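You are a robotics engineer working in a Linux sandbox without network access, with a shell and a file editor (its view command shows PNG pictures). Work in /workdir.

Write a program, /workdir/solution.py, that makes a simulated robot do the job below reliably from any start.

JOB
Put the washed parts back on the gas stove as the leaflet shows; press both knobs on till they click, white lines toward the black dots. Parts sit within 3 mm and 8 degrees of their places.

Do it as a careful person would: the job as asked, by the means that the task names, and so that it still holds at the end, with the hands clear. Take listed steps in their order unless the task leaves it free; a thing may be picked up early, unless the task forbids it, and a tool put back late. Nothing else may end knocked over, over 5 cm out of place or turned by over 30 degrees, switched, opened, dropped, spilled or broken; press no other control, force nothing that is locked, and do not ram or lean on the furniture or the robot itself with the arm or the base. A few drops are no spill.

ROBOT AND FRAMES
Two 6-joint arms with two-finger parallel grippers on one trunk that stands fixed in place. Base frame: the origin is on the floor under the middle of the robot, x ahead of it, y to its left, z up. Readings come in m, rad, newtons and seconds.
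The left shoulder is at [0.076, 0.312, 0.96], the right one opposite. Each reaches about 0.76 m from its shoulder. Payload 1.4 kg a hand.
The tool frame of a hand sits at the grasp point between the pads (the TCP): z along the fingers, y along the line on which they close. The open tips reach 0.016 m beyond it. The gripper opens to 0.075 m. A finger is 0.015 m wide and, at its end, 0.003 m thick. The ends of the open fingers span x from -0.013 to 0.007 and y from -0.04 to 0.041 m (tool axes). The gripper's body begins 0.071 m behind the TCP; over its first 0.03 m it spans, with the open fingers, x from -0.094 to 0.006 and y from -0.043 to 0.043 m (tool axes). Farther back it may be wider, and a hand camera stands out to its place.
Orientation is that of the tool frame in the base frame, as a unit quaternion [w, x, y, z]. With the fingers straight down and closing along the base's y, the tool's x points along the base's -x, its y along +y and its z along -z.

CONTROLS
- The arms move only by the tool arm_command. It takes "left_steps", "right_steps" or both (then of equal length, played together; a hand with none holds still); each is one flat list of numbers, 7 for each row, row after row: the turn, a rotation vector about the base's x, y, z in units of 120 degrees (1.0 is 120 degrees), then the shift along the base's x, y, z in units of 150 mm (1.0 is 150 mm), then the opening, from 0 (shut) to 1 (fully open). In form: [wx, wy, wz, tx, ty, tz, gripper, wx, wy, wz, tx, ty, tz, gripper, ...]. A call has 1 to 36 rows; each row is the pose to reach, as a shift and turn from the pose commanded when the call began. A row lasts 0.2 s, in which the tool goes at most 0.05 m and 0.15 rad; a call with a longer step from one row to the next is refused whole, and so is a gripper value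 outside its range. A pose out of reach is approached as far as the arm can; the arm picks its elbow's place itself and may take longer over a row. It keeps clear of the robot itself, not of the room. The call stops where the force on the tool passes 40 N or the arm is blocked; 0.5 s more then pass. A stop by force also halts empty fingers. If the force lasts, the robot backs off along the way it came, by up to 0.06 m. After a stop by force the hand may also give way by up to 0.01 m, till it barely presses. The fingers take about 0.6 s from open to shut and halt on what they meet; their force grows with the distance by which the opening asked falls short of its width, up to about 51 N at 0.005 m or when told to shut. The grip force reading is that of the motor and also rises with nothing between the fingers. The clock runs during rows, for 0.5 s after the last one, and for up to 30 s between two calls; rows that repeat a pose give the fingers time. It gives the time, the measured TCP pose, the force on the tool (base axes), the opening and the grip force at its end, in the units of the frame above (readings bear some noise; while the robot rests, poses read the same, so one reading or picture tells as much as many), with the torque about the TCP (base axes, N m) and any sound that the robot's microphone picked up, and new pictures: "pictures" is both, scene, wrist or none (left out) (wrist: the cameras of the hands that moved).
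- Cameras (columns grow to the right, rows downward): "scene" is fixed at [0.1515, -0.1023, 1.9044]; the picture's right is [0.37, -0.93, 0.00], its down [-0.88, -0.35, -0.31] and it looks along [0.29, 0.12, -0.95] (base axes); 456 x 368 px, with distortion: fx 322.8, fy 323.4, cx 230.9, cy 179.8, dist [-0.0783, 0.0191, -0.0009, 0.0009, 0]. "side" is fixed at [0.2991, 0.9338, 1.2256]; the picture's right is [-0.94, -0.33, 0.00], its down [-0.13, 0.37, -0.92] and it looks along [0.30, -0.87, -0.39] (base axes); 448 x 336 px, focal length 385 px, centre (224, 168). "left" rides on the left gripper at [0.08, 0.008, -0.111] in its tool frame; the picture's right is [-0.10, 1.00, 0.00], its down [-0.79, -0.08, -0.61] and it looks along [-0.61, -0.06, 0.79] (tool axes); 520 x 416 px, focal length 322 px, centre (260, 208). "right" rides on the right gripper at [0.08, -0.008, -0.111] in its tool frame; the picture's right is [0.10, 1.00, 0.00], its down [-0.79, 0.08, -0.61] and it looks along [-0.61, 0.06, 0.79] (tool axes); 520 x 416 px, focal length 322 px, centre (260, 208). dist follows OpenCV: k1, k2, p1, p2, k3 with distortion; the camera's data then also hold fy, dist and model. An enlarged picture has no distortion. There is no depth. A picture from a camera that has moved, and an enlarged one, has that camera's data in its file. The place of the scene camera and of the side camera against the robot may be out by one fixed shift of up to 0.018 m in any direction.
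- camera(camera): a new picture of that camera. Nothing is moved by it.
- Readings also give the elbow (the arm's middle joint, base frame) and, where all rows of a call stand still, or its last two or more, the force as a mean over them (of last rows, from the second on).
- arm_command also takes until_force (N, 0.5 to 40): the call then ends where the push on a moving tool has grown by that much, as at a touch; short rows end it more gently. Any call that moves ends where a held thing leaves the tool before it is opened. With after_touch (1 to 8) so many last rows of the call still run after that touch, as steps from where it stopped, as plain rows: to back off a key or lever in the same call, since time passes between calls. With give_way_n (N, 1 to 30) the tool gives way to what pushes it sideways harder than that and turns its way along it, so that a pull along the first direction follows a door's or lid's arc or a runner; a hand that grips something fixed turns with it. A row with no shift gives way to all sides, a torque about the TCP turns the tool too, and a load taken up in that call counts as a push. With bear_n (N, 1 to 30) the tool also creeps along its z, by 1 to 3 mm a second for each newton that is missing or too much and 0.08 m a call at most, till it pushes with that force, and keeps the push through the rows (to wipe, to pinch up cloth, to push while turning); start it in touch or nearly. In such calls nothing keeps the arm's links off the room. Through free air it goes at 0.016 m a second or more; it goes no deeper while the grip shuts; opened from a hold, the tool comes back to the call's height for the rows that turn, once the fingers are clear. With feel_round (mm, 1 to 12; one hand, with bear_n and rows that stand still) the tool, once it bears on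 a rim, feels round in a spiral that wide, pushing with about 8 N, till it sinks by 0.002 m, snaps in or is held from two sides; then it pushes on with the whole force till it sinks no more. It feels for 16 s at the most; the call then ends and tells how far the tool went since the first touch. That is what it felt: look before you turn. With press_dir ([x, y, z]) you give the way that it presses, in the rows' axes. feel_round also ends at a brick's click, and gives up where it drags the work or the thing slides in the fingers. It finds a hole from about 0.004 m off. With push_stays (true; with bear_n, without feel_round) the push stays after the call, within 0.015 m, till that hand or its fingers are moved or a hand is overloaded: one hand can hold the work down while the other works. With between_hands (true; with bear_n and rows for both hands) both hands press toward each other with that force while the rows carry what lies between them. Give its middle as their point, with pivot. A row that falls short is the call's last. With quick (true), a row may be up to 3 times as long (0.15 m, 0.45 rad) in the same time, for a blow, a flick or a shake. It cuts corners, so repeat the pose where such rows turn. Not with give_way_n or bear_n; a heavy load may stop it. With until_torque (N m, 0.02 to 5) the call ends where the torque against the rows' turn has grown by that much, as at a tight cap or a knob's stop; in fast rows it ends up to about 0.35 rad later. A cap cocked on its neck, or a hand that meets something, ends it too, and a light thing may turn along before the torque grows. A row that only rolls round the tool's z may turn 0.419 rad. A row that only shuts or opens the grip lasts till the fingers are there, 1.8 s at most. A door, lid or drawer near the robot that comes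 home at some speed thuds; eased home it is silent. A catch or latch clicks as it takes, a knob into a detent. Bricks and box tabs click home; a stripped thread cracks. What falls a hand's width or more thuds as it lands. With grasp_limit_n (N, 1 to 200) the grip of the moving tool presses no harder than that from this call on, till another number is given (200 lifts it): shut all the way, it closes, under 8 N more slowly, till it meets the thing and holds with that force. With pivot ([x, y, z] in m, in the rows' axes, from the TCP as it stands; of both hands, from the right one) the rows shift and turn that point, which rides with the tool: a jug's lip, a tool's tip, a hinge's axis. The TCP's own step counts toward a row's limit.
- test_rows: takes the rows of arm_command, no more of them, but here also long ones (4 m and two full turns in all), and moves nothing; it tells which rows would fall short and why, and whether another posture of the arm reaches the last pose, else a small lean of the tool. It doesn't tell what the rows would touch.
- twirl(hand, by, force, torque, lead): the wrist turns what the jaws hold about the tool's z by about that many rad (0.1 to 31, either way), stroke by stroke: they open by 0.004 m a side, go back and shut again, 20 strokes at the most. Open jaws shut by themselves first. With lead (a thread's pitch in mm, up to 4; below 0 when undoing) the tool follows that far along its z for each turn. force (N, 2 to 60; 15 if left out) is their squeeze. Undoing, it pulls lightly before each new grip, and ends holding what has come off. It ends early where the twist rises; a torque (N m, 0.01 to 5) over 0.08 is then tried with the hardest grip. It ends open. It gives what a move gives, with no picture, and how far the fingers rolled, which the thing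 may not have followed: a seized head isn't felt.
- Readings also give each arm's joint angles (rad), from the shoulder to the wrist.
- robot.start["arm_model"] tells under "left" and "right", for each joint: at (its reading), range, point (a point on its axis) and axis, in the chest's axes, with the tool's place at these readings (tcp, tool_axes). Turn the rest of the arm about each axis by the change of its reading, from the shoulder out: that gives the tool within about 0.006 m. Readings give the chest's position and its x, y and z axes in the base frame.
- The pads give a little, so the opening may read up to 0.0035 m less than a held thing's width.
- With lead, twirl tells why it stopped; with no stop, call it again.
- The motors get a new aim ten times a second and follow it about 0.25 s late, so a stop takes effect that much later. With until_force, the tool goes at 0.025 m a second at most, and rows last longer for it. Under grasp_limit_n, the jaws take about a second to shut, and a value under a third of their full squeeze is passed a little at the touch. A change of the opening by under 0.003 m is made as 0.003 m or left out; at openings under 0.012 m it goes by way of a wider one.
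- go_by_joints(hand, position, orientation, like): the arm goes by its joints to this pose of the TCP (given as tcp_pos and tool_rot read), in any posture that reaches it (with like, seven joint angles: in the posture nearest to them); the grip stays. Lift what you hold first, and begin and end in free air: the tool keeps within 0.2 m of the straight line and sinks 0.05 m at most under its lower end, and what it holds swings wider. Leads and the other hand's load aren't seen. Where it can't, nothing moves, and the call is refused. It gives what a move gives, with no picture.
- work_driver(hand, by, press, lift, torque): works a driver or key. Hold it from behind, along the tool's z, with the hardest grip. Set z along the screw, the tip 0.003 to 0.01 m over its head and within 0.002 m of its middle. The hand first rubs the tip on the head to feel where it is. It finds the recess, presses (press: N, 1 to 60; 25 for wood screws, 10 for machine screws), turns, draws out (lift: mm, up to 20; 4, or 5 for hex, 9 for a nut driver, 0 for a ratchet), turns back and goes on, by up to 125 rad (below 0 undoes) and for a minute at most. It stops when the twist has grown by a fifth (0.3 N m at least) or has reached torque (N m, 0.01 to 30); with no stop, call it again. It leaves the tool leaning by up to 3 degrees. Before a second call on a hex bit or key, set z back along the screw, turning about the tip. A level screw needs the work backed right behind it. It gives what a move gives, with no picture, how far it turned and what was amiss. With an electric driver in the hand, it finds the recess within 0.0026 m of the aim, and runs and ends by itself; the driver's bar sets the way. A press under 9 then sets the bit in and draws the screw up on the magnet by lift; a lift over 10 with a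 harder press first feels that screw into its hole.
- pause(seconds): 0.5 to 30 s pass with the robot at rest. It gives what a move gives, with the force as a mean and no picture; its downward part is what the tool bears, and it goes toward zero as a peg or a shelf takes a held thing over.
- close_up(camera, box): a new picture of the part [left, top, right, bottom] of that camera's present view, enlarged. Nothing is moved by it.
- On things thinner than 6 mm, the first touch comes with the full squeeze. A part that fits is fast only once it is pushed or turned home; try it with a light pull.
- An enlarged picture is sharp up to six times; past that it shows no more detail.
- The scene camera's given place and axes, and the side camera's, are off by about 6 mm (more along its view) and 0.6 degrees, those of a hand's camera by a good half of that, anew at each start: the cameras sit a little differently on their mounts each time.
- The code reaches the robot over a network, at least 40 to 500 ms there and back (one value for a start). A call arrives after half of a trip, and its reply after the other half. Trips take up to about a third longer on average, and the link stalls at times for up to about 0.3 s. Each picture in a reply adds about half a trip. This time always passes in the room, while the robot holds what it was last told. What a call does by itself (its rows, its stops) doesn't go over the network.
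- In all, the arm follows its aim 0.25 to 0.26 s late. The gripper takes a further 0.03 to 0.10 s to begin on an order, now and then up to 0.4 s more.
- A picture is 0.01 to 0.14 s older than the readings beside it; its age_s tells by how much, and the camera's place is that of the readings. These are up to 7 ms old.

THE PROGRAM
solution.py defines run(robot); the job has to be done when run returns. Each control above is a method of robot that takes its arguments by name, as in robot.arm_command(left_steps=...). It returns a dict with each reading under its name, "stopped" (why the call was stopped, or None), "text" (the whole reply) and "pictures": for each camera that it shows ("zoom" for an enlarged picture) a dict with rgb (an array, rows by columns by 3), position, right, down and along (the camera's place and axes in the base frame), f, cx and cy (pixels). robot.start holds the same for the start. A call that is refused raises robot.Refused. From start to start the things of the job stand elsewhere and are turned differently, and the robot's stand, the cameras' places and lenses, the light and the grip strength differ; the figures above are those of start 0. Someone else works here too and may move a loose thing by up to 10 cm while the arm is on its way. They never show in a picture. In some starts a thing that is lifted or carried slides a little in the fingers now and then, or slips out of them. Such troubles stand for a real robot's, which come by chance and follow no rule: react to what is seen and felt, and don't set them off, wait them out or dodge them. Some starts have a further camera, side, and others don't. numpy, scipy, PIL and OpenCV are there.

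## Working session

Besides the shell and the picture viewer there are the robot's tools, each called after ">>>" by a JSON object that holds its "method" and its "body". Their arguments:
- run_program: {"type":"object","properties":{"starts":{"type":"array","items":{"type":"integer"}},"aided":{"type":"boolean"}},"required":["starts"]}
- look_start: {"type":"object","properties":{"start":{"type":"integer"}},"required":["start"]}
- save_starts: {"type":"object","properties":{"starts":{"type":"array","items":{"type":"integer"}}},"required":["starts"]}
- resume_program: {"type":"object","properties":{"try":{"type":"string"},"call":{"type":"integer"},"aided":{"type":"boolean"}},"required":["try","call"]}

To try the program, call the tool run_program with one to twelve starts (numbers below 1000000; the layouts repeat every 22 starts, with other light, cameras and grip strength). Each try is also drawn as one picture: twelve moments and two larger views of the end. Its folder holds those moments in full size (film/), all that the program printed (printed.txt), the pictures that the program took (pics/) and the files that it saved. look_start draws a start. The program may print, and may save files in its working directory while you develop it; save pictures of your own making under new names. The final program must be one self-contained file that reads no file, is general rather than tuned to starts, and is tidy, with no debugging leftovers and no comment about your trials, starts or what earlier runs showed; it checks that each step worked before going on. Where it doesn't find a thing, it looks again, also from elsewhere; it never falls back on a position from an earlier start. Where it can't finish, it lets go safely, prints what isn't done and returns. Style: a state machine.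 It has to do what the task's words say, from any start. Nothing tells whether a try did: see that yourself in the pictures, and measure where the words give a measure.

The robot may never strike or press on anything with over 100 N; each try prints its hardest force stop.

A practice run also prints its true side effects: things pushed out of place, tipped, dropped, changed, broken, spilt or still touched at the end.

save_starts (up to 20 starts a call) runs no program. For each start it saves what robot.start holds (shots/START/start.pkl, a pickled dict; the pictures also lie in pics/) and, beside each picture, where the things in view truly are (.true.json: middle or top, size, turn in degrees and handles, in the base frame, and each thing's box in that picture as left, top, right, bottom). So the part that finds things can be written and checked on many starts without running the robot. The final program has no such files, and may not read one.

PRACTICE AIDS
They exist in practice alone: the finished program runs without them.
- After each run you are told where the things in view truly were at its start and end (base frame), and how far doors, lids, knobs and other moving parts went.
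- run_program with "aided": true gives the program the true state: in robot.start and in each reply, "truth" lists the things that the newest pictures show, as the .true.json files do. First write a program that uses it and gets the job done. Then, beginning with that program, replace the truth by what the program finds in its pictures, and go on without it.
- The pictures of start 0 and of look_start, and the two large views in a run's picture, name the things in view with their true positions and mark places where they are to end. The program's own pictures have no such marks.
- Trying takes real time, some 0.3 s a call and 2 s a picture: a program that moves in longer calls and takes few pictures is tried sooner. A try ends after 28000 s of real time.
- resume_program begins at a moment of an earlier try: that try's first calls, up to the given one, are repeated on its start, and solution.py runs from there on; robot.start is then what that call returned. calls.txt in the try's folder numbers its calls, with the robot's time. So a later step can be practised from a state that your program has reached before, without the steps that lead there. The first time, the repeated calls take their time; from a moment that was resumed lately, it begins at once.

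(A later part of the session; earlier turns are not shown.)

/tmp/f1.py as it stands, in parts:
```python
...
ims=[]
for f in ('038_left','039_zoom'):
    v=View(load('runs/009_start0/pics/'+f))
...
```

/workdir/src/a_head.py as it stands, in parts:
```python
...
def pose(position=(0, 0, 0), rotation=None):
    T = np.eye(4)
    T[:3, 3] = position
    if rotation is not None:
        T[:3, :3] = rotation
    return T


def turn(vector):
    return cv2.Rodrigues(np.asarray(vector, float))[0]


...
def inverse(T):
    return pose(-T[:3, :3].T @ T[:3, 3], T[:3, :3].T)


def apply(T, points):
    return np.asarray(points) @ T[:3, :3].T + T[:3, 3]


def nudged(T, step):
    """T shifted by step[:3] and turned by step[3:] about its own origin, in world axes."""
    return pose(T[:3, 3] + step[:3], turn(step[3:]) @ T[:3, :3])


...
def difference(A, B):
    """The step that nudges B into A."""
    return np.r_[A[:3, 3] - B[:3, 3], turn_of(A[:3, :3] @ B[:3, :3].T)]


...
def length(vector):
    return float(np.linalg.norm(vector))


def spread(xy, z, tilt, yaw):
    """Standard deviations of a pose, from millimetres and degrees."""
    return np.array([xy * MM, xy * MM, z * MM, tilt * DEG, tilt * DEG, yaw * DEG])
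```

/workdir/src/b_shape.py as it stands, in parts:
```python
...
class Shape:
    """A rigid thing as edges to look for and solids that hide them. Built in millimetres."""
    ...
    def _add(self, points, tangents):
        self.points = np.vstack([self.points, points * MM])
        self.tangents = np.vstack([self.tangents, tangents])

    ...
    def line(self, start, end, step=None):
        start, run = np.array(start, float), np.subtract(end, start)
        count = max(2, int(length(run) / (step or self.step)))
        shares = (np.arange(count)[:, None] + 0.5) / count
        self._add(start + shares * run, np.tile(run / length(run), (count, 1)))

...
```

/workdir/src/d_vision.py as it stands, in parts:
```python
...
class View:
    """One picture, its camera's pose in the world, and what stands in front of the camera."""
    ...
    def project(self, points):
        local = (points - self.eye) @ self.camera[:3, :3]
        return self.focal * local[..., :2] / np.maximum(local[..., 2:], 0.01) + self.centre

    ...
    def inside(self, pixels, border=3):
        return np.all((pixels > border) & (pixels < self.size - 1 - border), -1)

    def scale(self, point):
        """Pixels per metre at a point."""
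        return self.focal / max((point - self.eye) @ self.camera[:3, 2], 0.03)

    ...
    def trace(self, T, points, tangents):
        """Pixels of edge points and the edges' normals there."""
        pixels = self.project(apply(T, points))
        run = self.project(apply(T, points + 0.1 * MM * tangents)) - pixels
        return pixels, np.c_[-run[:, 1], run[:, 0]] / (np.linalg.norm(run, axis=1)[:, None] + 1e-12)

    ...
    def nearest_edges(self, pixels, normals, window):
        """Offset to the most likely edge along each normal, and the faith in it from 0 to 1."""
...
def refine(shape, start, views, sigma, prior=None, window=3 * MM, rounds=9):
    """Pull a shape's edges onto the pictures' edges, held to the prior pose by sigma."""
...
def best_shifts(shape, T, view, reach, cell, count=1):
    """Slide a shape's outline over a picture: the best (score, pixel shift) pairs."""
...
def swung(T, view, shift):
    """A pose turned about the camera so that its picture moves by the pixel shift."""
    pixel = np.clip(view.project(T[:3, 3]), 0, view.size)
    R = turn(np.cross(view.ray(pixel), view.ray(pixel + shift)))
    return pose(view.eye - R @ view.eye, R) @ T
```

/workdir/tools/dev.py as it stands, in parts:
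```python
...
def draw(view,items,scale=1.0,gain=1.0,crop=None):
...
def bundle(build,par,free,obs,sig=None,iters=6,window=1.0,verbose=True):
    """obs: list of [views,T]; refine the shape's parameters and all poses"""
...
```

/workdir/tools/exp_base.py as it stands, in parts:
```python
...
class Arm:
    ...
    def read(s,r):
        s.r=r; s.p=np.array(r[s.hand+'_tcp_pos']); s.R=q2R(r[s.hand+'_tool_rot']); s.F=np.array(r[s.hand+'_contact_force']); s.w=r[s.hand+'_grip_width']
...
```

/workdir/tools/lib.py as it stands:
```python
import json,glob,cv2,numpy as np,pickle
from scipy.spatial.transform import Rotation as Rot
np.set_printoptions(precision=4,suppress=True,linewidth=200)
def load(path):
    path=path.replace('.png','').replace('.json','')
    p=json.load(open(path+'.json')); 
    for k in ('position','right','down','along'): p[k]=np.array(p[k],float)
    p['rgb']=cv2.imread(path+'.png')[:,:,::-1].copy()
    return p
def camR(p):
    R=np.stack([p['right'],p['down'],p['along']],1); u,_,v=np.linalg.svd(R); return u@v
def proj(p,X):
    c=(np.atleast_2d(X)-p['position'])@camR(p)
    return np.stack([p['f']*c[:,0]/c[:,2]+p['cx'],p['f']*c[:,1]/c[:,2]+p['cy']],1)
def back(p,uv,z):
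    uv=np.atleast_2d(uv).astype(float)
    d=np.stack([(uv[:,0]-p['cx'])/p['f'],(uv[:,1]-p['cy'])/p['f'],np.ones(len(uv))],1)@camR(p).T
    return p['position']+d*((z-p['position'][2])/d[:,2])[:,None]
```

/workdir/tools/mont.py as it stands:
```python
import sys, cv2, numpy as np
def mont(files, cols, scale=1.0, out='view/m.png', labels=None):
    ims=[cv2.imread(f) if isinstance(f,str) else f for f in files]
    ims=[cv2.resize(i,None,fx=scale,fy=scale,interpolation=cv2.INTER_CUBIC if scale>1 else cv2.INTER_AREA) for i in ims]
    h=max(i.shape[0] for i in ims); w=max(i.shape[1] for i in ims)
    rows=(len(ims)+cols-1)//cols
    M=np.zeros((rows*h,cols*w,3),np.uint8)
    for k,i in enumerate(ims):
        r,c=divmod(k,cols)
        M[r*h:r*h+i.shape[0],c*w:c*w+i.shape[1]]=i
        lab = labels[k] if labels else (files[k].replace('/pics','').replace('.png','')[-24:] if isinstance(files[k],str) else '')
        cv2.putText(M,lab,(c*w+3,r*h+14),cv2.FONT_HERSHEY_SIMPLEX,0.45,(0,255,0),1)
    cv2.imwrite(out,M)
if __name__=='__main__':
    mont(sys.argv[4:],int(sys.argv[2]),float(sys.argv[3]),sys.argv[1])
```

View /workdir/view/m.png

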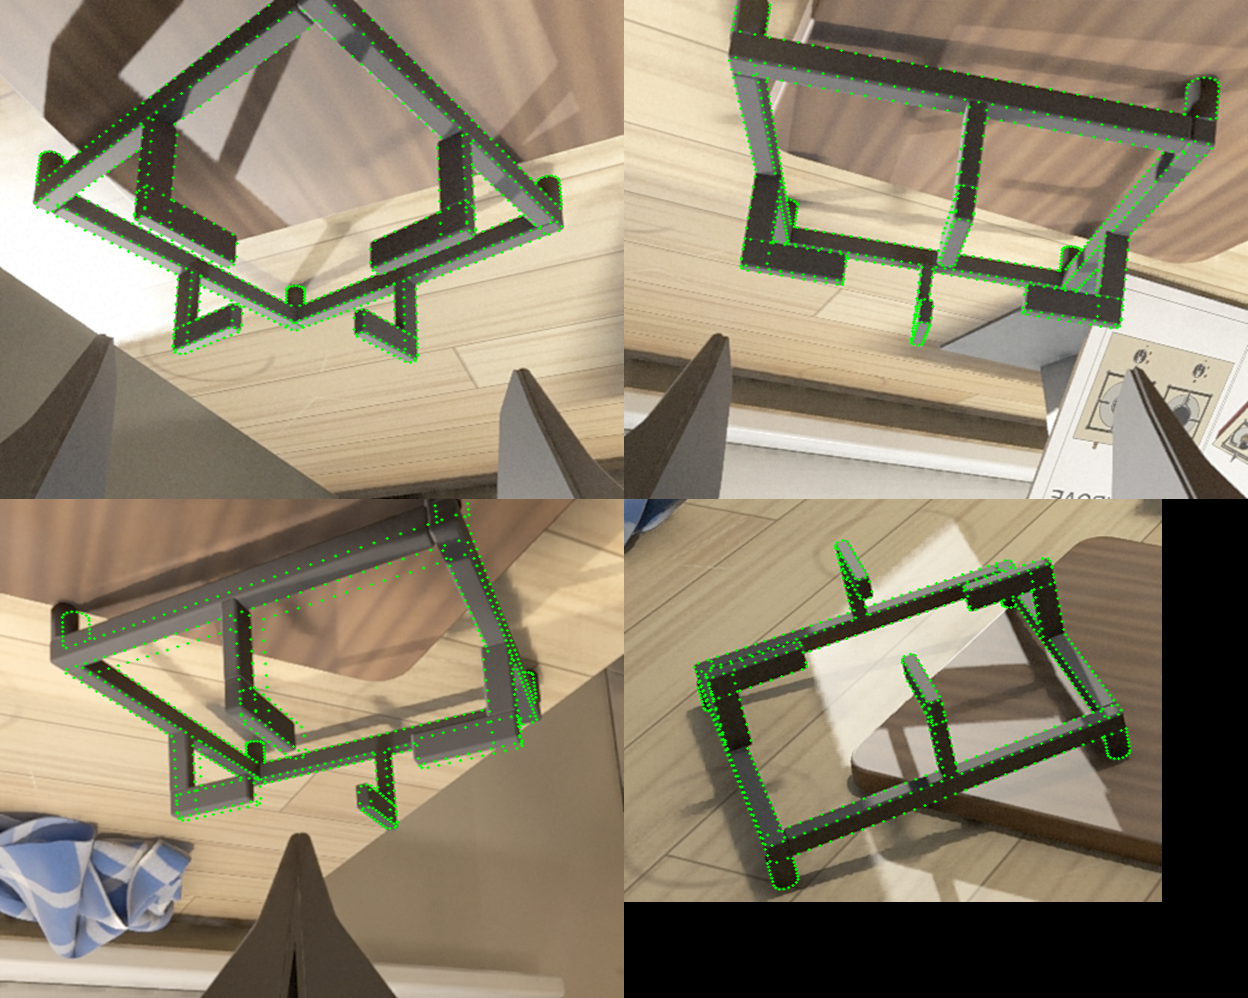

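```bash
cd /workdir; rm view/m.png; ls runs/009_start0/pics/*left.png | tr '\n' ' '; sed -i "s/038_left/037_left/" /tmp/f1.py; python3 /tmp/f1.py
```

```text
runs/009_start0/pics/000_left.png runs/009_start0/pics/031_left.png runs/009_start0/pics/033_left.png runs/009_start0/pics/037_left.png runs/009_start0/pics/040_left.png runs/009_start0/pics/042_left.png runs/009_start0/pics/046_left.png 
```

View /workdir/view/m.png

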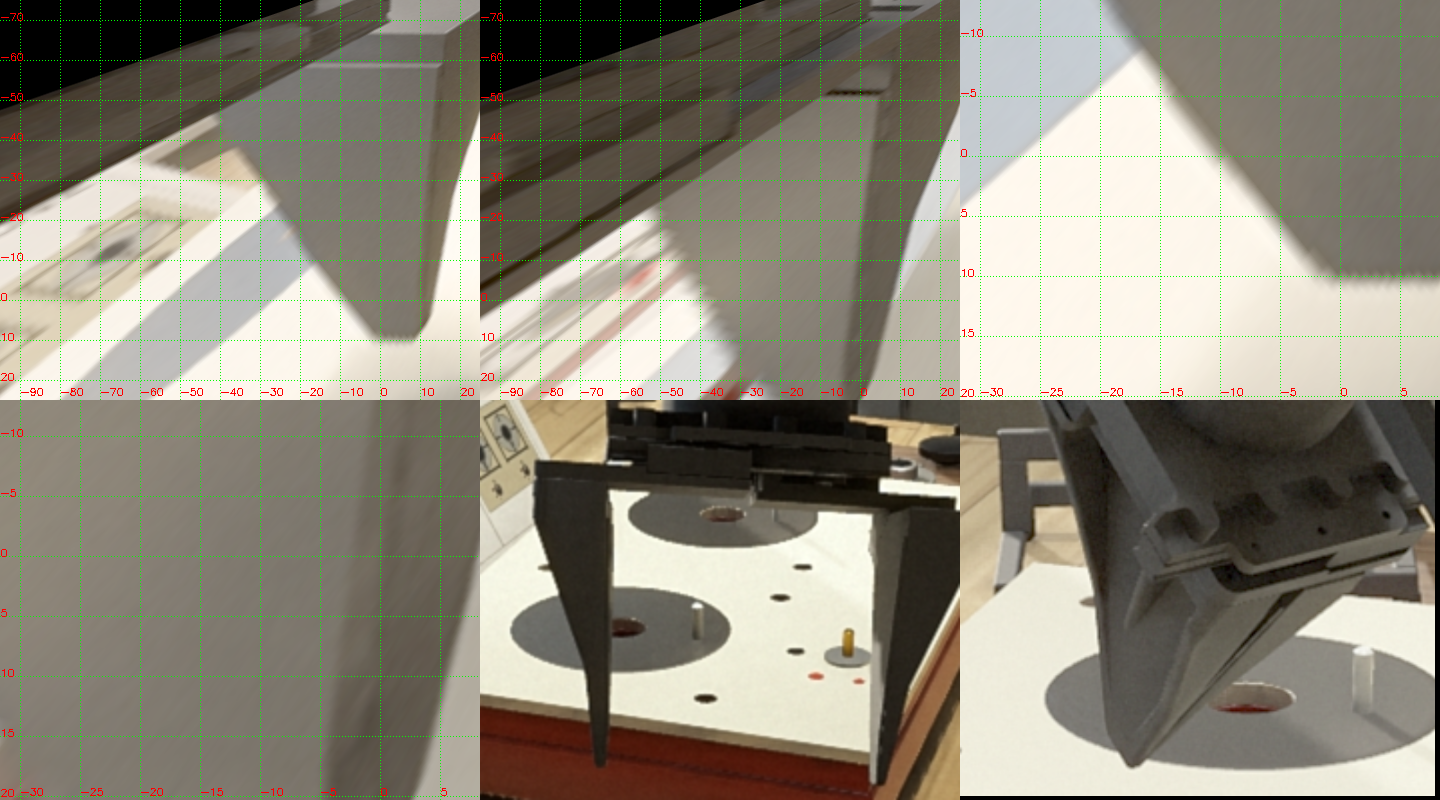

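```bash
cd /workdir; rm view/m.png; cat > /tmp/f2.py <<'E'
exec(open('/workdir/tools/dev.py').read())
import inspect
def fingers(w=75,ax=-6,ay=0,bx=-45,by=1,cx=4.0,t0=2.5,dz=-10,dx=7,t1=6,ex=6,t2=22,ez=-60,fx=7,fz=10,tf=3):
    s=Shape(1.5)
    for g in (-1,1):
        P=lambda x,y,z:(x,g*(w/2+y),z)
        s.line(P(ax,ay,15.5),P(bx,by,-40)); s.line(P(fx,tf,fz),P(dx,t1,dz),1); s.line(P(dx,t1,dz),P(ex,t2,ez),2.5)
        s.line(P(cx,0.3,16),P(cx,t0-0.3,16),0.4); s.line(P(cx,0,16),P(ax,0,16),1.5); s.line(P(cx,t0,16),P(fx,tf,fz),1)
    return s
par={k:v.default for k,v in inspect.signature(fingers).parameters.items()}
def tcp(l,hand): q=l[hand+'_tool_rot']; return pose(l[hand+'_tcp_pos'],Rotation.from_quat(q[1:]+q[:1]).as_matrix())
def toolview(f,LOG,hand):
    p=load(f); sg=1 if hand=='left' else -1
    l=min((l for l in LOG if l['hand']==hand),key=lambda l:length(apply(tcp(l,hand),[0.08,0.008*sg,-0.111])-p['position']))
    return View(p,inverse(tcp(l,hand)))
def start(S,v):
    b=[]
    for k in (0.96,1,1.04):
        T1=pose(v.eye*(1-k)); b+=[(s,pose(swung(T1,v,d)[:3,3])) for s,d in best_shifts(S,T1,v,0.008,0.0005)]
    return max((refine(S,T,[v],spread(5,5,.5,.5),prior=np.eye(4),window=1.5*MM) for s,T in b),key=lambda f:f.score)
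if __name__=='__main__':
    obs=[]; S=fingers(**par)
    for st in (0,8,12,2):
        LOG=pickle.load(open(f'runs/008_start{st}/log.pkl','rb'))
        for hand in ('left','right'):
            fs=sorted(glob.glob(f'runs/008_start{st}/pics/*{hand}.png'))[1:3]
            vs=[toolview(f,LOG,hand) for f in fs]; obs.append([vs,start(S,vs[0]).pose])
    LOG=pickle.load(open('runs/009_start0/log.pkl','rb'))
    LOG=[l for l in LOG if l['hand']=='left' and abs(l['cp'][2]-0.86)<1e-6]
    vz=[toolview(f'runs/009_start0/pics/{n}_zoom',[l],'left') for n,l in zip(('039','041','043'),LOG[1:])]
    obs+=[[[vz[0]],start(S,vz[0]).pose]]*3
    par=bundle(fingers,par,['ax','bx','t0','dz','t1','t2','tf','cx','ex','by'],obs,sig=spread(5,5,.5,.5),window=1.5,iters=10)
    print(np.array([difference(o[1],np.eye(4))/spread(1,1,1,1) for o in obs[:9]]).round(1))
    ims=[draw(v,[(fingers(**par|dict(w=w)),obs[-1][1])],1.1,1.7) for v,w in zip(vz,(75,37.7,0))]
    mont(ims,3)
    S=fingers(**par); D=[]
    for i in range(40):
        s=pickle.load(open(f'shots/{i}/start.pkl','rb'))
        for hand in ('left','right'):
            f=start(S,View(s['pictures'][hand],inverse(tcp(s,hand)))); D.append(np.r_[difference(f.pose,np.eye(4))/spread(1,1,1,1),f.score])
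    D=np.array(D); G=D[D[:,6]>0.45]; print(len(G),G.mean(0),G.std(0),abs(G).max(0))
E
python3 /tmp/f2.py
```

```text
scores [0.79 0.74 0.77 0.69 0.73 0.72 0.7  0.69 0.85 0.86 0.86]
ax=-6.12±0.26, bx=-57.55±0.93, t0=2.49±0.07, dz=-10.85±0.42, t1=7.18±0.16, t2=26.86±0.93, tf=3.89±0.20, cx=7.59±0.25, ex=6.50±0.69, by=2.56±0.24
[[-2.9 -3.3  1.7 -0.3 -1.7  0.1]
 [-0.5  0.1 -3.8  0.4 -1.2  0.1]
 [ 1.5 -2.  -2.4 -0.  -1.8  0.4]
 [-3.1  4.7 -1.2 -0.  -1.6 -0.4]
 [-0.1 -3.6 -2.7  0.4 -1.6  0.5]
 [-6.7 -2.6 -0.7  0.4 -1.9  0.6]
 [-3.5 -2.2  2.4  0.4 -1.5  0.4]
 [ 0.3  0.6 -1.6 -0.4 -0.8 -0.3]
 [-3.  -3.   2.3  0.  -1.3  0.4]]
80 [-0.9134 -0.1605 -1.0273  0.0302 -1.3405  0.0206  0.7506] [2.6186 1.864  3.9859 0.32   0.2484 0.4273 0.0629] [ 6.6531  5.3743 11.348   0.6689  1.9795  1.1163  0.8592]
```

View /workdir/view/m.png

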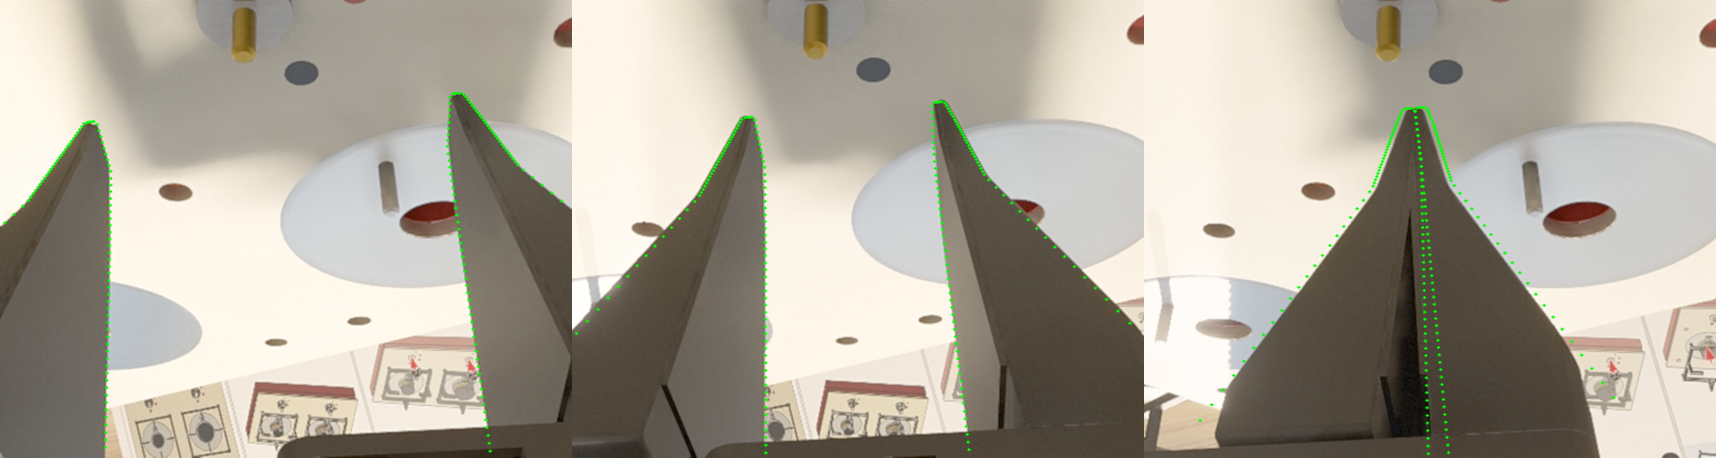

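```bash
cd /workdir; rm view/m.png; cat > /tmp/f3.py <<'E'
exec(open('/tmp/f2.py').read().split("if __name__")[0])
from scipy.optimize import least_squares
LOG=pickle.load(open('runs/009_start0/log.pkl','rb'))
LOG=[l for l in LOG if l['hand']=='left' and abs(l['cp'][2]-0.86)<1e-6]
print([l['left_grip_width'] for l in LOG], [l['text'].split('left_grip_width')[1][:10] for l in LOG])
vz=[toolview(f'runs/009_start0/pics/{n}_zoom',[l],'left') for n,l in zip(('039','041','043'),LOG[1:])]
vf=[toolview(f'runs/009_start0/pics/{n}_left',[l],'left') for n,l in zip(('037','040','042'),LOG[1:])]
# one finger: corners  (x, thickness offset, z)
K0=np.array([[-6.1,0,15.5],[-57.5,2.5,-40],[7.6,0.2,16],[7.6,2.5,16],[7,3.9,10],[7,7.2,-10.9],[6.5,25,-56.]])
SEG=[(0,1,30),(0,2,6),(2,3,4),(3,4,6),(4,5,16),(5,6,24)]
def pts(K,w):
    P=[];Tn=[];I=[]
    for g in (-1,1):
        Q=K*[1,g,1]+[0,g*w/2,0]
        for n,(a,b,c) in enumerate(SEG):
            s=(np.arange(c)[:,None]+.5)/c; P.append(Q[a]+s*(Q[b]-Q[a])); Tn.append(np.tile((Q[b]-Q[a])/length(Q[b]-Q[a]),(c,1))); I+=[n]*c
    return np.vstack(P)*MM,np.vstack(Tn),np.array(I)
T0=pose(np.array([-3,-3,2.3])*MM,turn([0,-1.3*DEG,.4*DEG]))
def un(x): return K0+x[:21].reshape(7,3),nudged(T0,x[21:27]*spread(1,1,1,1)),(75,37.5,x[27])
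x=np.zeros(28)
for it in range(8):
    K,T,W=un(x); M=[]
    for v,wi in zip(vz+vf,(0,1,2,0,1,2)):
        P,t,I=pts(K,W[wi]); px,n=v.trace(T,P,t); off,fa=v.nearest_edges(px,n,max(2,(2.0 if it<4 else .6)*MM*v.scale(np.zeros(3))))
        fa=fa*v.inside(px)*(px[:,1]<(400 if v in vz else 315))*((I>1)|(wi<2))
        M.append((v,wi,px+off[:,None]*n,n,np.sqrt(fa)))
    def res(x):
        K,T,W=un(x); r=[np.sum((v.project(apply(T,pts(K,W[wi])[0]))-q)*n,1)*f/0.3 for v,wi,q,n,f in M]
        sg=np.r_[np.array([[5,.02,1],[8,1,2],[5,.3,.5],[5,1,.5],[3,1,2],[3,2,5],[3,4,2]]).ravel(),[5,5,5,.5,.5,.5],0.5]
        return np.r_[np.concatenate(r),x/sg]
    x=least_squares(res,x,loss='soft_l1').x
K,T,W=un(x); print(K.round(2),W,difference(T,np.eye(4))/spread(1,1,1,1),np.std(res(x))*.3)
def shape(K,w=75):
    s=Shape(); P,t,I=pts(K,w); s._add(P/MM,t); return s
for rep in range(2):
    S=shape(K); D=[]
    for i in range(40):
        s=pickle.load(open(f'shots/{i}/start.pkl','rb'))
        for hand in ('left','right'):
            f=start(S,View(s['pictures'][hand],inverse(tcp(s,hand)))); D.append(np.r_[difference(f.pose,np.eye(4))/spread(1,1,1,1),f.score])
    D=np.array(D); G=D[D[:,6]>0.45]; m=G.mean(0); print(len(G),m,G.std(0))
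    K=K@turn([0,m[4]*DEG,0]).T+[m[0],0,m[2]]
print(K.round(2).tolist())
E
python3 /tmp/f3.py
```

```text
[0.075, 0.075, 0.038, 0.0] [': 0.075\nle', ': 0.075\nle', ': 0.038\nle', ': 0.0\nleft']
[[ -5.83   0.21  11.43]
 [-56.34   3.34 -39.89]
 [  7.05   0.99  16.3 ]
 [  7.47   3.57  16.01]
 [  7.15   4.75   9.89]
 [  6.75   8.6  -12.08]
 [  5.94  26.74 -55.82]] (75, 37.5, np.float64(-4.066913298969706)) [-4.9933 -3.3032  6.0359 -0.2345 -1.3388  0.1632] 0.39120321177228445
79 [-2.756  -0.2002  2.4858  0.0119 -1.2873  0.004   0.7924] [2.609  1.9386 3.8006 0.2056 0.2382 0.2997 0.0537]
80 [-0.1003 -0.1771  0.1381  0.0016 -0.0903 -0.0109  0.7939] [2.6742 1.9438 4.0316 0.2006 0.2377 0.2794 0.0536]
[[-8.97, 0.21, 13.91], [-58.23, 3.34, -38.61], [3.79, 0.99, 19.09], [4.22, 3.57, 18.81], [4.05, 4.75, 12.68], [4.18, 8.6, -9.29], [4.42, 26.74, -53.04]]
```

```bash
cd /workdir; ls; wc -l src/* tools/*; ls runs
```

```text
pics
runs
shots
solution.py
src
start0
tools
view
   80 src/a_head.py
   92 src/b_shape.py
  175 src/d_vision.py
   50 tools/dev.py
   39 tools/errmodel.py
   81 tools/exp_base.py
   34 tools/kin.py
   18 tools/lib.py
   15 tools/mont.py
   20 tools/truth.py
  604 total
003_start0
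004_start12
005_start0
006_start0
007_start0
008_start0
008_start12
008_start2
008_start8
009_start0
```

```bash
cd /workdir; cat src/a_head.py src/b_shape.py src/d_vision.py
```

```text
"""Put the washed parts back on a two-burner gas stove, in the order of its leaflet."""
import itertools
from dataclasses import dataclass, field

import cv2
import numpy as np
from scipy.spatial import ConvexHull
from scipy.spatial.transform import Rotation

cv2.setNumThreads(1)

MM = 0.001
DEG = np.pi / 180
UP = np.array([0.0, 0.0, 1.0])


# ---------------------------------------------------------------- poses (4 x 4 matrices)

def pose(position=(0, 0, 0), rotation=None):
    T = np.eye(4)
    T[:3, 3] = position
    if rotation is not None:
        T[:3, :3] = rotation
    return T


def turn(vector):
    return cv2.Rodrigues(np.asarray(vector, float))[0]


def turn_of(R):
    return Rotation.from_matrix(R[:3, :3]).as_rotvec()


def about_z(angle):
    return turn([0, 0, angle])


def inverse(T):
    return pose(-T[:3, :3].T @ T[:3, 3], T[:3, :3].T)


def apply(T, points):
    return np.asarray(points) @ T[:3, :3].T + T[:3, 3]


def nudged(T, step):
    """T shifted by step[:3] and turned by step[3:] about its own origin, in world axes."""
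    return pose(T[:3, 3] + step[:3], turn(step[3:]) @ T[:3, :3])


def shifted(T, shift):
    return pose(T[:3, 3] + shift, T[:3, :3])


def difference(A, B):
    """The step that nudges B into A."""
    return np.r_[A[:3, 3] - B[:3, 3], turn_of(A[:3, :3] @ B[:3, :3].T)]


def wrap(angle, period=2 * np.pi):
    return (angle + period / 2) % period - period / 2


def yaw_of(T):
    return np.arctan2(T[1, 0] - T[0, 1], T[0, 0] + T[1, 1])


def tilt_of(T):
    return np.arccos(np.clip(T[2, 2], -1, 1))


def length(vector):
    return float(np.linalg.norm(vector))


def spread(xy, z, tilt, yaw):
    """Standard deviations of a pose, from millimetres and degrees."""
    return np.array([xy * MM, xy * MM, z * MM, tilt * DEG, tilt * DEG, yaw * DEG])


# ---------------------------------------------------------------- shapes

class Shape:
    """A rigid thing as edges to look for and solids that hide them. Built in millimetres."""

    def __init__(self, step=2.0):
        self.step = step
        self.points = np.zeros((0, 3))
        self.tangents = np.zeros((0, 3))
        self.walls = []
        self.cylinders = []
        self.hulls = []

    def _add(self, points, tangents):
        self.points = np.vstack([self.points, points * MM])
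        self.tangents = np.vstack([self.tangents, tangents])

    def ring(self, radius, z, at=(0, 0), step=None):
        count = max(16, int(2 * np.pi * radius / (step or self.step)))
        a = np.arange(count) * 2 * np.pi / count
        c, s = np.cos(a), np.sin(a)
        self._add(np.c_[at[0] + radius * c, at[1] + radius * s, z + 0 * a], np.c_[-s, c, 0 * a])

    def line(self, start, end, step=None):
        start, run = np.array(start, float), np.subtract(end, start)
        count = max(2, int(length(run) / (step or self.step)))
        shares = (np.arange(count)[:, None] + 0.5) / count
        self._add(start + shares * run, np.tile(run / length(run), (count, 1)))

    def outline(self, corners, step=None):
        for start, end in zip(corners, corners[1:] + corners[:1]):
            self.line(start, end, step)

    def cylinder(self, radius, low, high, at=(0, 0), rims="both", step=None):
        self.cylinders.append(np.r_[np.array([*at, radius, low, high]) * MM, 1])
        self.walls.append((np.array(at) * MM, radius * MM,
                           np.linspace(low, high, max(4, int((high - low) / (step or self.step)) + 2))[1:-1] * MM))
        for z in {"both": (low, high), "top": (high,), "bottom": (low,), "none": ()}[rims]:
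            self.ring(radius, z, at, step)

    def bore(self, radius, low, high, at=(0, 0)):
        self.cylinders.append(np.r_[np.array([*at, radius, low, high]) * MM, -1])

    def hull(self, corners):
        planes = ConvexHull(np.array(corners) * MM).equations
        self.hulls.append(np.unique(planes.round(7), axis=0))

    def box(self, xs, ys, zs, quarter=0, edges="xyz"):
        R = about_z(quarter * np.pi / 2)
        corners = [np.array(c) for c in itertools.product(xs, ys, zs)]
        self.hull([R @ c for c in corners])
        for a, b in itertools.combinations(corners, 2):
            along = np.flatnonzero(a != b)
            if len(along) == 1 and "xyz"[along[0]] in edges:
                self.line(R @ a, R @ b)

    def edges(self, eye):
        """Edge points and their tangents that can be seen from the eye, in the shape's frame."""
        points, tangents = [self.points], [self.tangents]
        for at, radius, heights in self.walls:
            away = eye[:2] - at
            if length(away) > 1.5 * radius:
                for side in (-1, 1):
                    a = np.arctan2(away[1], away[0]) + side * np.arccos(radius / length(away))
                    points.append(np.c_[np.tile(at + radius * np.array([np.cos(a), np.sin(a)]), (len(heights), 1)), heights])
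                    tangents.append(np.tile(UP, (len(heights), 1)))
        points, tangents = np.vstack(points), np.vstack(tangents)
        clear = ~self.hides(points, eye, margin=-0.12 * MM)
        return points[clear], tangents[clear]

    def hides(self, points, eye, margin=0.0):
        """Which points lie inside or behind the solids, grown by the margin."""
        rays = eye - points
        reach = np.linalg.norm(rays, axis=1)
        rays = rays / reach[:, None] + 1e-9
        through = np.zeros(len(points))
        for x, y, radius, low, high, sign in self.cylinders:
            levels = (np.array([[low - margin], [high + margin]]) - points[:, 2]) / rays[:, 2]
            flat = points[:, :2] - (x, y)
            a = np.sum(rays[:, :2] ** 2, 1)
            b = np.sum(flat * rays[:, :2], 1) / a
            half = np.sqrt(np.maximum(b * b - (np.sum(flat ** 2, 1) - (radius + sign * margin) ** 2) / a, 0))
            enter = np.maximum(np.maximum(levels.min(0), -b - half), 0)
            through += sign * np.maximum(np.minimum(np.minimum(levels.max(0), half - b), reach) - enter, 0)
        for planes in self.hulls:
            rate = rays @ planes[:, :3].T
            cross = (margin - planes[:, 3] - points @ planes[:, :3].T) / rate
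            enter = np.maximum(np.where(rate < 0, cross, 0).max(1), 0)
            through += np.maximum(np.minimum(np.where(rate > 0, cross, np.inf).min(1), reach) - enter, 0)
        return through > 0.05 * MM


# ---------------------------------------------------------------- seeing

COLOUR_MIX = np.array([[1, 1, 1], [2.2, 0, -2.2], [-1.2, 2.4, -1.2]], np.float32) / 3


class View:
    """One picture, its camera's pose in the world, and what stands in front of the camera."""

    def __init__(self, picture, correction=np.eye(4), screens=()):
        u, _, v = np.linalg.svd(np.stack([picture["right"], picture["down"], picture["along"]], 1))
        self.reported = pose(picture["position"], u @ v)
        self.camera = correction @ self.reported
        self.focal = picture["f"]
        self.centre = np.array([picture["cx"], picture["cy"]]) - 0.5
        self.rgb = np.asarray(picture["rgb"])
        self.size = np.array(self.rgb.shape[1::-1])
        self.screens = list(screens)
        self._slopes = {}
        self._fields = {}

    @property
    def eye(self):
        return self.camera[:3, 3]

    def project(self, points):
        local = (points - self.eye) @ self.camera[:3, :3]
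        return self.focal * local[..., :2] / np.maximum(local[..., 2:], 0.01) + self.centre

    def ray(self, pixel):
        direction = self.camera[:3, :3] @ np.r_[(pixel - self.centre) / self.focal, 1]
        return direction / length(direction)

    def on_level(self, pixel, z):
        ray = self.ray(pixel)
        return self.eye + ray * (z - self.eye[2]) / ray[2]

    def inside(self, pixels, border=3):
        return np.all((pixels > border) & (pixels < self.size - 1 - border), -1)

    def scale(self, point):
        """Pixels per metre at a point."""
        return self.focal / max((point - self.eye) @ self.camera[:3, 2], 0.03)

    def slopes(self, blur):
        """Colour gradients along the columns and the rows, scaled by the picture's own grain."""
        if blur not in self._slopes:
            colours = cv2.GaussianBlur(np.log(self.rgb + np.float32(25)) @ COLOUR_MIX.T, (0, 0), blur)
            du, dv = (cv2.Sobel(colours, -1, *order) / 8 for order in ((1, 0), (0, 1)))
            grain = np.median(np.sqrt(np.sum(du[::3, ::3] ** 2 + dv[::3, ::3] ** 2, 2)))
            unit = 2.0 * grain + 0.006 / blur
            self._slopes[blur] = du / unit, dv / unit
        return self._slopes[blur]

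    def field(self, shrink):
        """Edge directions as doubled angles, smoothed and thinned out by a whole factor."""
        if shrink not in self._fields:
            du, dv = self.slopes(1.0 if shrink < 3 else 1.6)
            uu, vv, uv = np.sum(du * du, 2), np.sum(dv * dv, 2), np.sum(du * dv, 2)
            directions = np.dstack([uu - vv, 2 * uv]) / (uu + vv + 2.0)[..., None]
            smooth = cv2.GaussianBlur(directions, (0, 0), 0.7 * shrink)
            self._fields[shrink] = np.ascontiguousarray(smooth[::shrink, ::shrink]) * max(1.0, 0.45 * shrink)
        return self._fields[shrink]

    def visible_edges(self, shape, T):
        """A shape's edge points and tangents, in its own frame, that this picture should show."""
        points, tangents = shape.edges(apply(inverse(T), self.eye))
        world = apply(T, points)
        keep = self.inside(self.project(world)) & ((world - self.eye) @ self.camera[:3, 2] > 0.03)
        for screen, place, margin in self.screens:
            back = inverse(place)
            keep[keep] = ~screen.hides(apply(back, world[keep]), apply(back, self.eye), margin)
        return points[keep], tangents[keep]

    def trace(self, T, points, tangents):
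        """Pixels of edge points and the edges' normals there."""
        pixels = self.project(apply(T, points))
        run = self.project(apply(T, points + 0.1 * MM * tangents)) - pixels
        return pixels, np.c_[-run[:, 1], run[:, 0]] / (np.linalg.norm(run, axis=1)[:, None] + 1e-12)

    def profiles(self, pixels, normals, offsets, blur):
        """How strong an edge of the right direction is at each offset along each normal."""
        spots = (pixels[:, None] + offsets[:, None] * normals[:, None]).astype(np.float32)
        du, dv = (cv2.remap(s, spots, None, cv2.INTER_LINEAR) for s in self.slopes(blur))
        nu, nv = normals[:, 0, None, None], normals[:, 1, None, None]
        across, along = np.sum((du * nu + dv * nv) ** 2, 2), np.sum((dv * nu - du * nv) ** 2, 2)
        return np.sqrt(np.maximum(across - 3 * along, 0))

    def nearest_edges(self, pixels, normals, window):
        """Offset to the most likely edge along each normal, and the faith in it from 0 to 1."""
        stride = max(0.75, window / 8)
        offsets = np.arange(-int(window / stride) - 2, int(window / stride) + 3) * stride
        strength = self.profiles(pixels, normals, offsets, 1.0 if window < 12 else 1.6)
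        before, middle, after = strength[:, :-2], strength[:, 1:-1], strength[:, 2:]
        peaks = (middle > before) & (middle >= after)
        exact = offsets[1:-1] + stride * np.where(peaks, 0.5 * (after - before) / (2 * middle - before - after + 1e-9), 0)
        faith = peaks * middle ** 2 / (middle ** 2 + 1.5) * np.exp(-2.0 * (exact / window) ** 2)
        best = np.arange(len(pixels)), np.argmax(faith * (middle + 1e-6) ** 0.25, 1)
        return exact[best], faith[best]


@dataclass
class Fit:
    pose: np.ndarray
    score: float = 0.0          # share of the expected edges that are really there
    count: int = 0              # number of edge points looked for
    information: np.ndarray = field(default_factory=lambda: np.zeros((6, 6)))


def refine(shape, start, views, sigma, prior=None, window=3 * MM, rounds=9):
    """Pull a shape's edges onto the pictures' edges, held to the prior pose by sigma."""
    T, prior = start, start if prior is None else prior
    stiffness = np.diag(sigma ** -2.0) if sigma.ndim == 1 else np.linalg.inv(sigma)
    fit = Fit(T)
    for index in range(rounds):
        if index % 3 == 0:
            samples = [view.visible_edges(shape, T) for view in views]
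        information, pull, faiths = np.zeros((6, 6)), np.zeros(6), []
        for view, (points, tangents) in zip(views, samples):
            if len(points) < 8:
                continue
            scale = view.scale(apply(T, points.mean(0)))
            finest = max(1.6, 0.45 * MM * scale)
            widest = max(finest, window * scale)
            width = widest * (finest / widest) ** min(1.0, index / max(rounds - 3, 1))
            pixels, normals = view.trace(T, points, tangents)
            offsets, faith = view.nearest_edges(pixels, normals, width)
            world = apply(T, points)
            local = (world - view.eye) @ view.camera[:3, :3]
            rate = np.c_[normals, -np.sum(normals * local[:, :2], 1) / local[:, 2]] * view.focal / local[:, 2:]
            rate = rate @ view.camera[:3, :3].T
            jacobian = np.c_[rate, np.cross(world - T[:3, 3], rate)]
            weights = faith / (0.3 * width) ** 2 * min(1.0, 60 / len(points))
            information += jacobian.T @ (weights[:, None] * jacobian)
            pull += jacobian.T @ (weights * offsets)
            faiths.append(faith)
        if not faiths:
            return Fit(T)
        T = nudged(T, np.linalg.solve(information + stiffness, pull + stiffness @ difference(prior, T)))
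        faiths = np.concatenate(faiths)
        fit = Fit(T, float(faiths.mean()), len(faiths), information)
    return fit


def best_shifts(shape, T, view, reach, cell, count=1):
    """Slide a shape's outline over a picture: the best (score, pixel shift) pairs."""
    points, tangents = view.visible_edges(shape, T)
    if len(points) < 12:
        return []
    scale = view.scale(apply(T, points.mean(0)))
    shrink = int(np.clip(round(cell * scale), 1, 12))
    pixels, normals = view.trace(T, points, tangents)
    cells = np.round(pixels / shrink).astype(int)
    low = cells.min(0)
    stencil = np.zeros((*(cells.max(0) - low + 1)[::-1], 2), np.float32)
    doubled = np.c_[normals[:, 0] ** 2 - normals[:, 1] ** 2, 2 * normals[:, 0] * normals[:, 1]]
    np.add.at(stencil, (cells[:, 1] - low[1], cells[:, 0] - low[0]), doubled / len(cells))
    radius = min(int(reach * scale / shrink) + 1, int(view.size[0] / shrink))
    padded = cv2.copyMakeBorder(view.field(shrink), *[radius] * 4, cv2.BORDER_CONSTANT)
    area = padded[low[1]:low[1] + stencil.shape[0] + 2 * radius, low[0]:low[0] + stencil.shape[1] + 2 * radius]
    scores = cv2.matchTemplate(area, stencil, cv2.TM_CCORR)
    found = []
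    for _ in range(count):
        _, score, _, at = cv2.minMaxLoc(scores)
        found.append((score, (np.array(at) - radius) * shrink))
        cv2.circle(scores, at, 4, -1.0, -1)
    return found


def swung(T, view, shift):
    """A pose turned about the camera so that its picture moves by the pixel shift."""
    pixel = np.clip(view.project(T[:3, 3]), 0, view.size)
    R = turn(np.cross(view.ray(pixel), view.ray(pixel + shift)))
    return pose(view.eye - R @ view.eye, R) @ T
```

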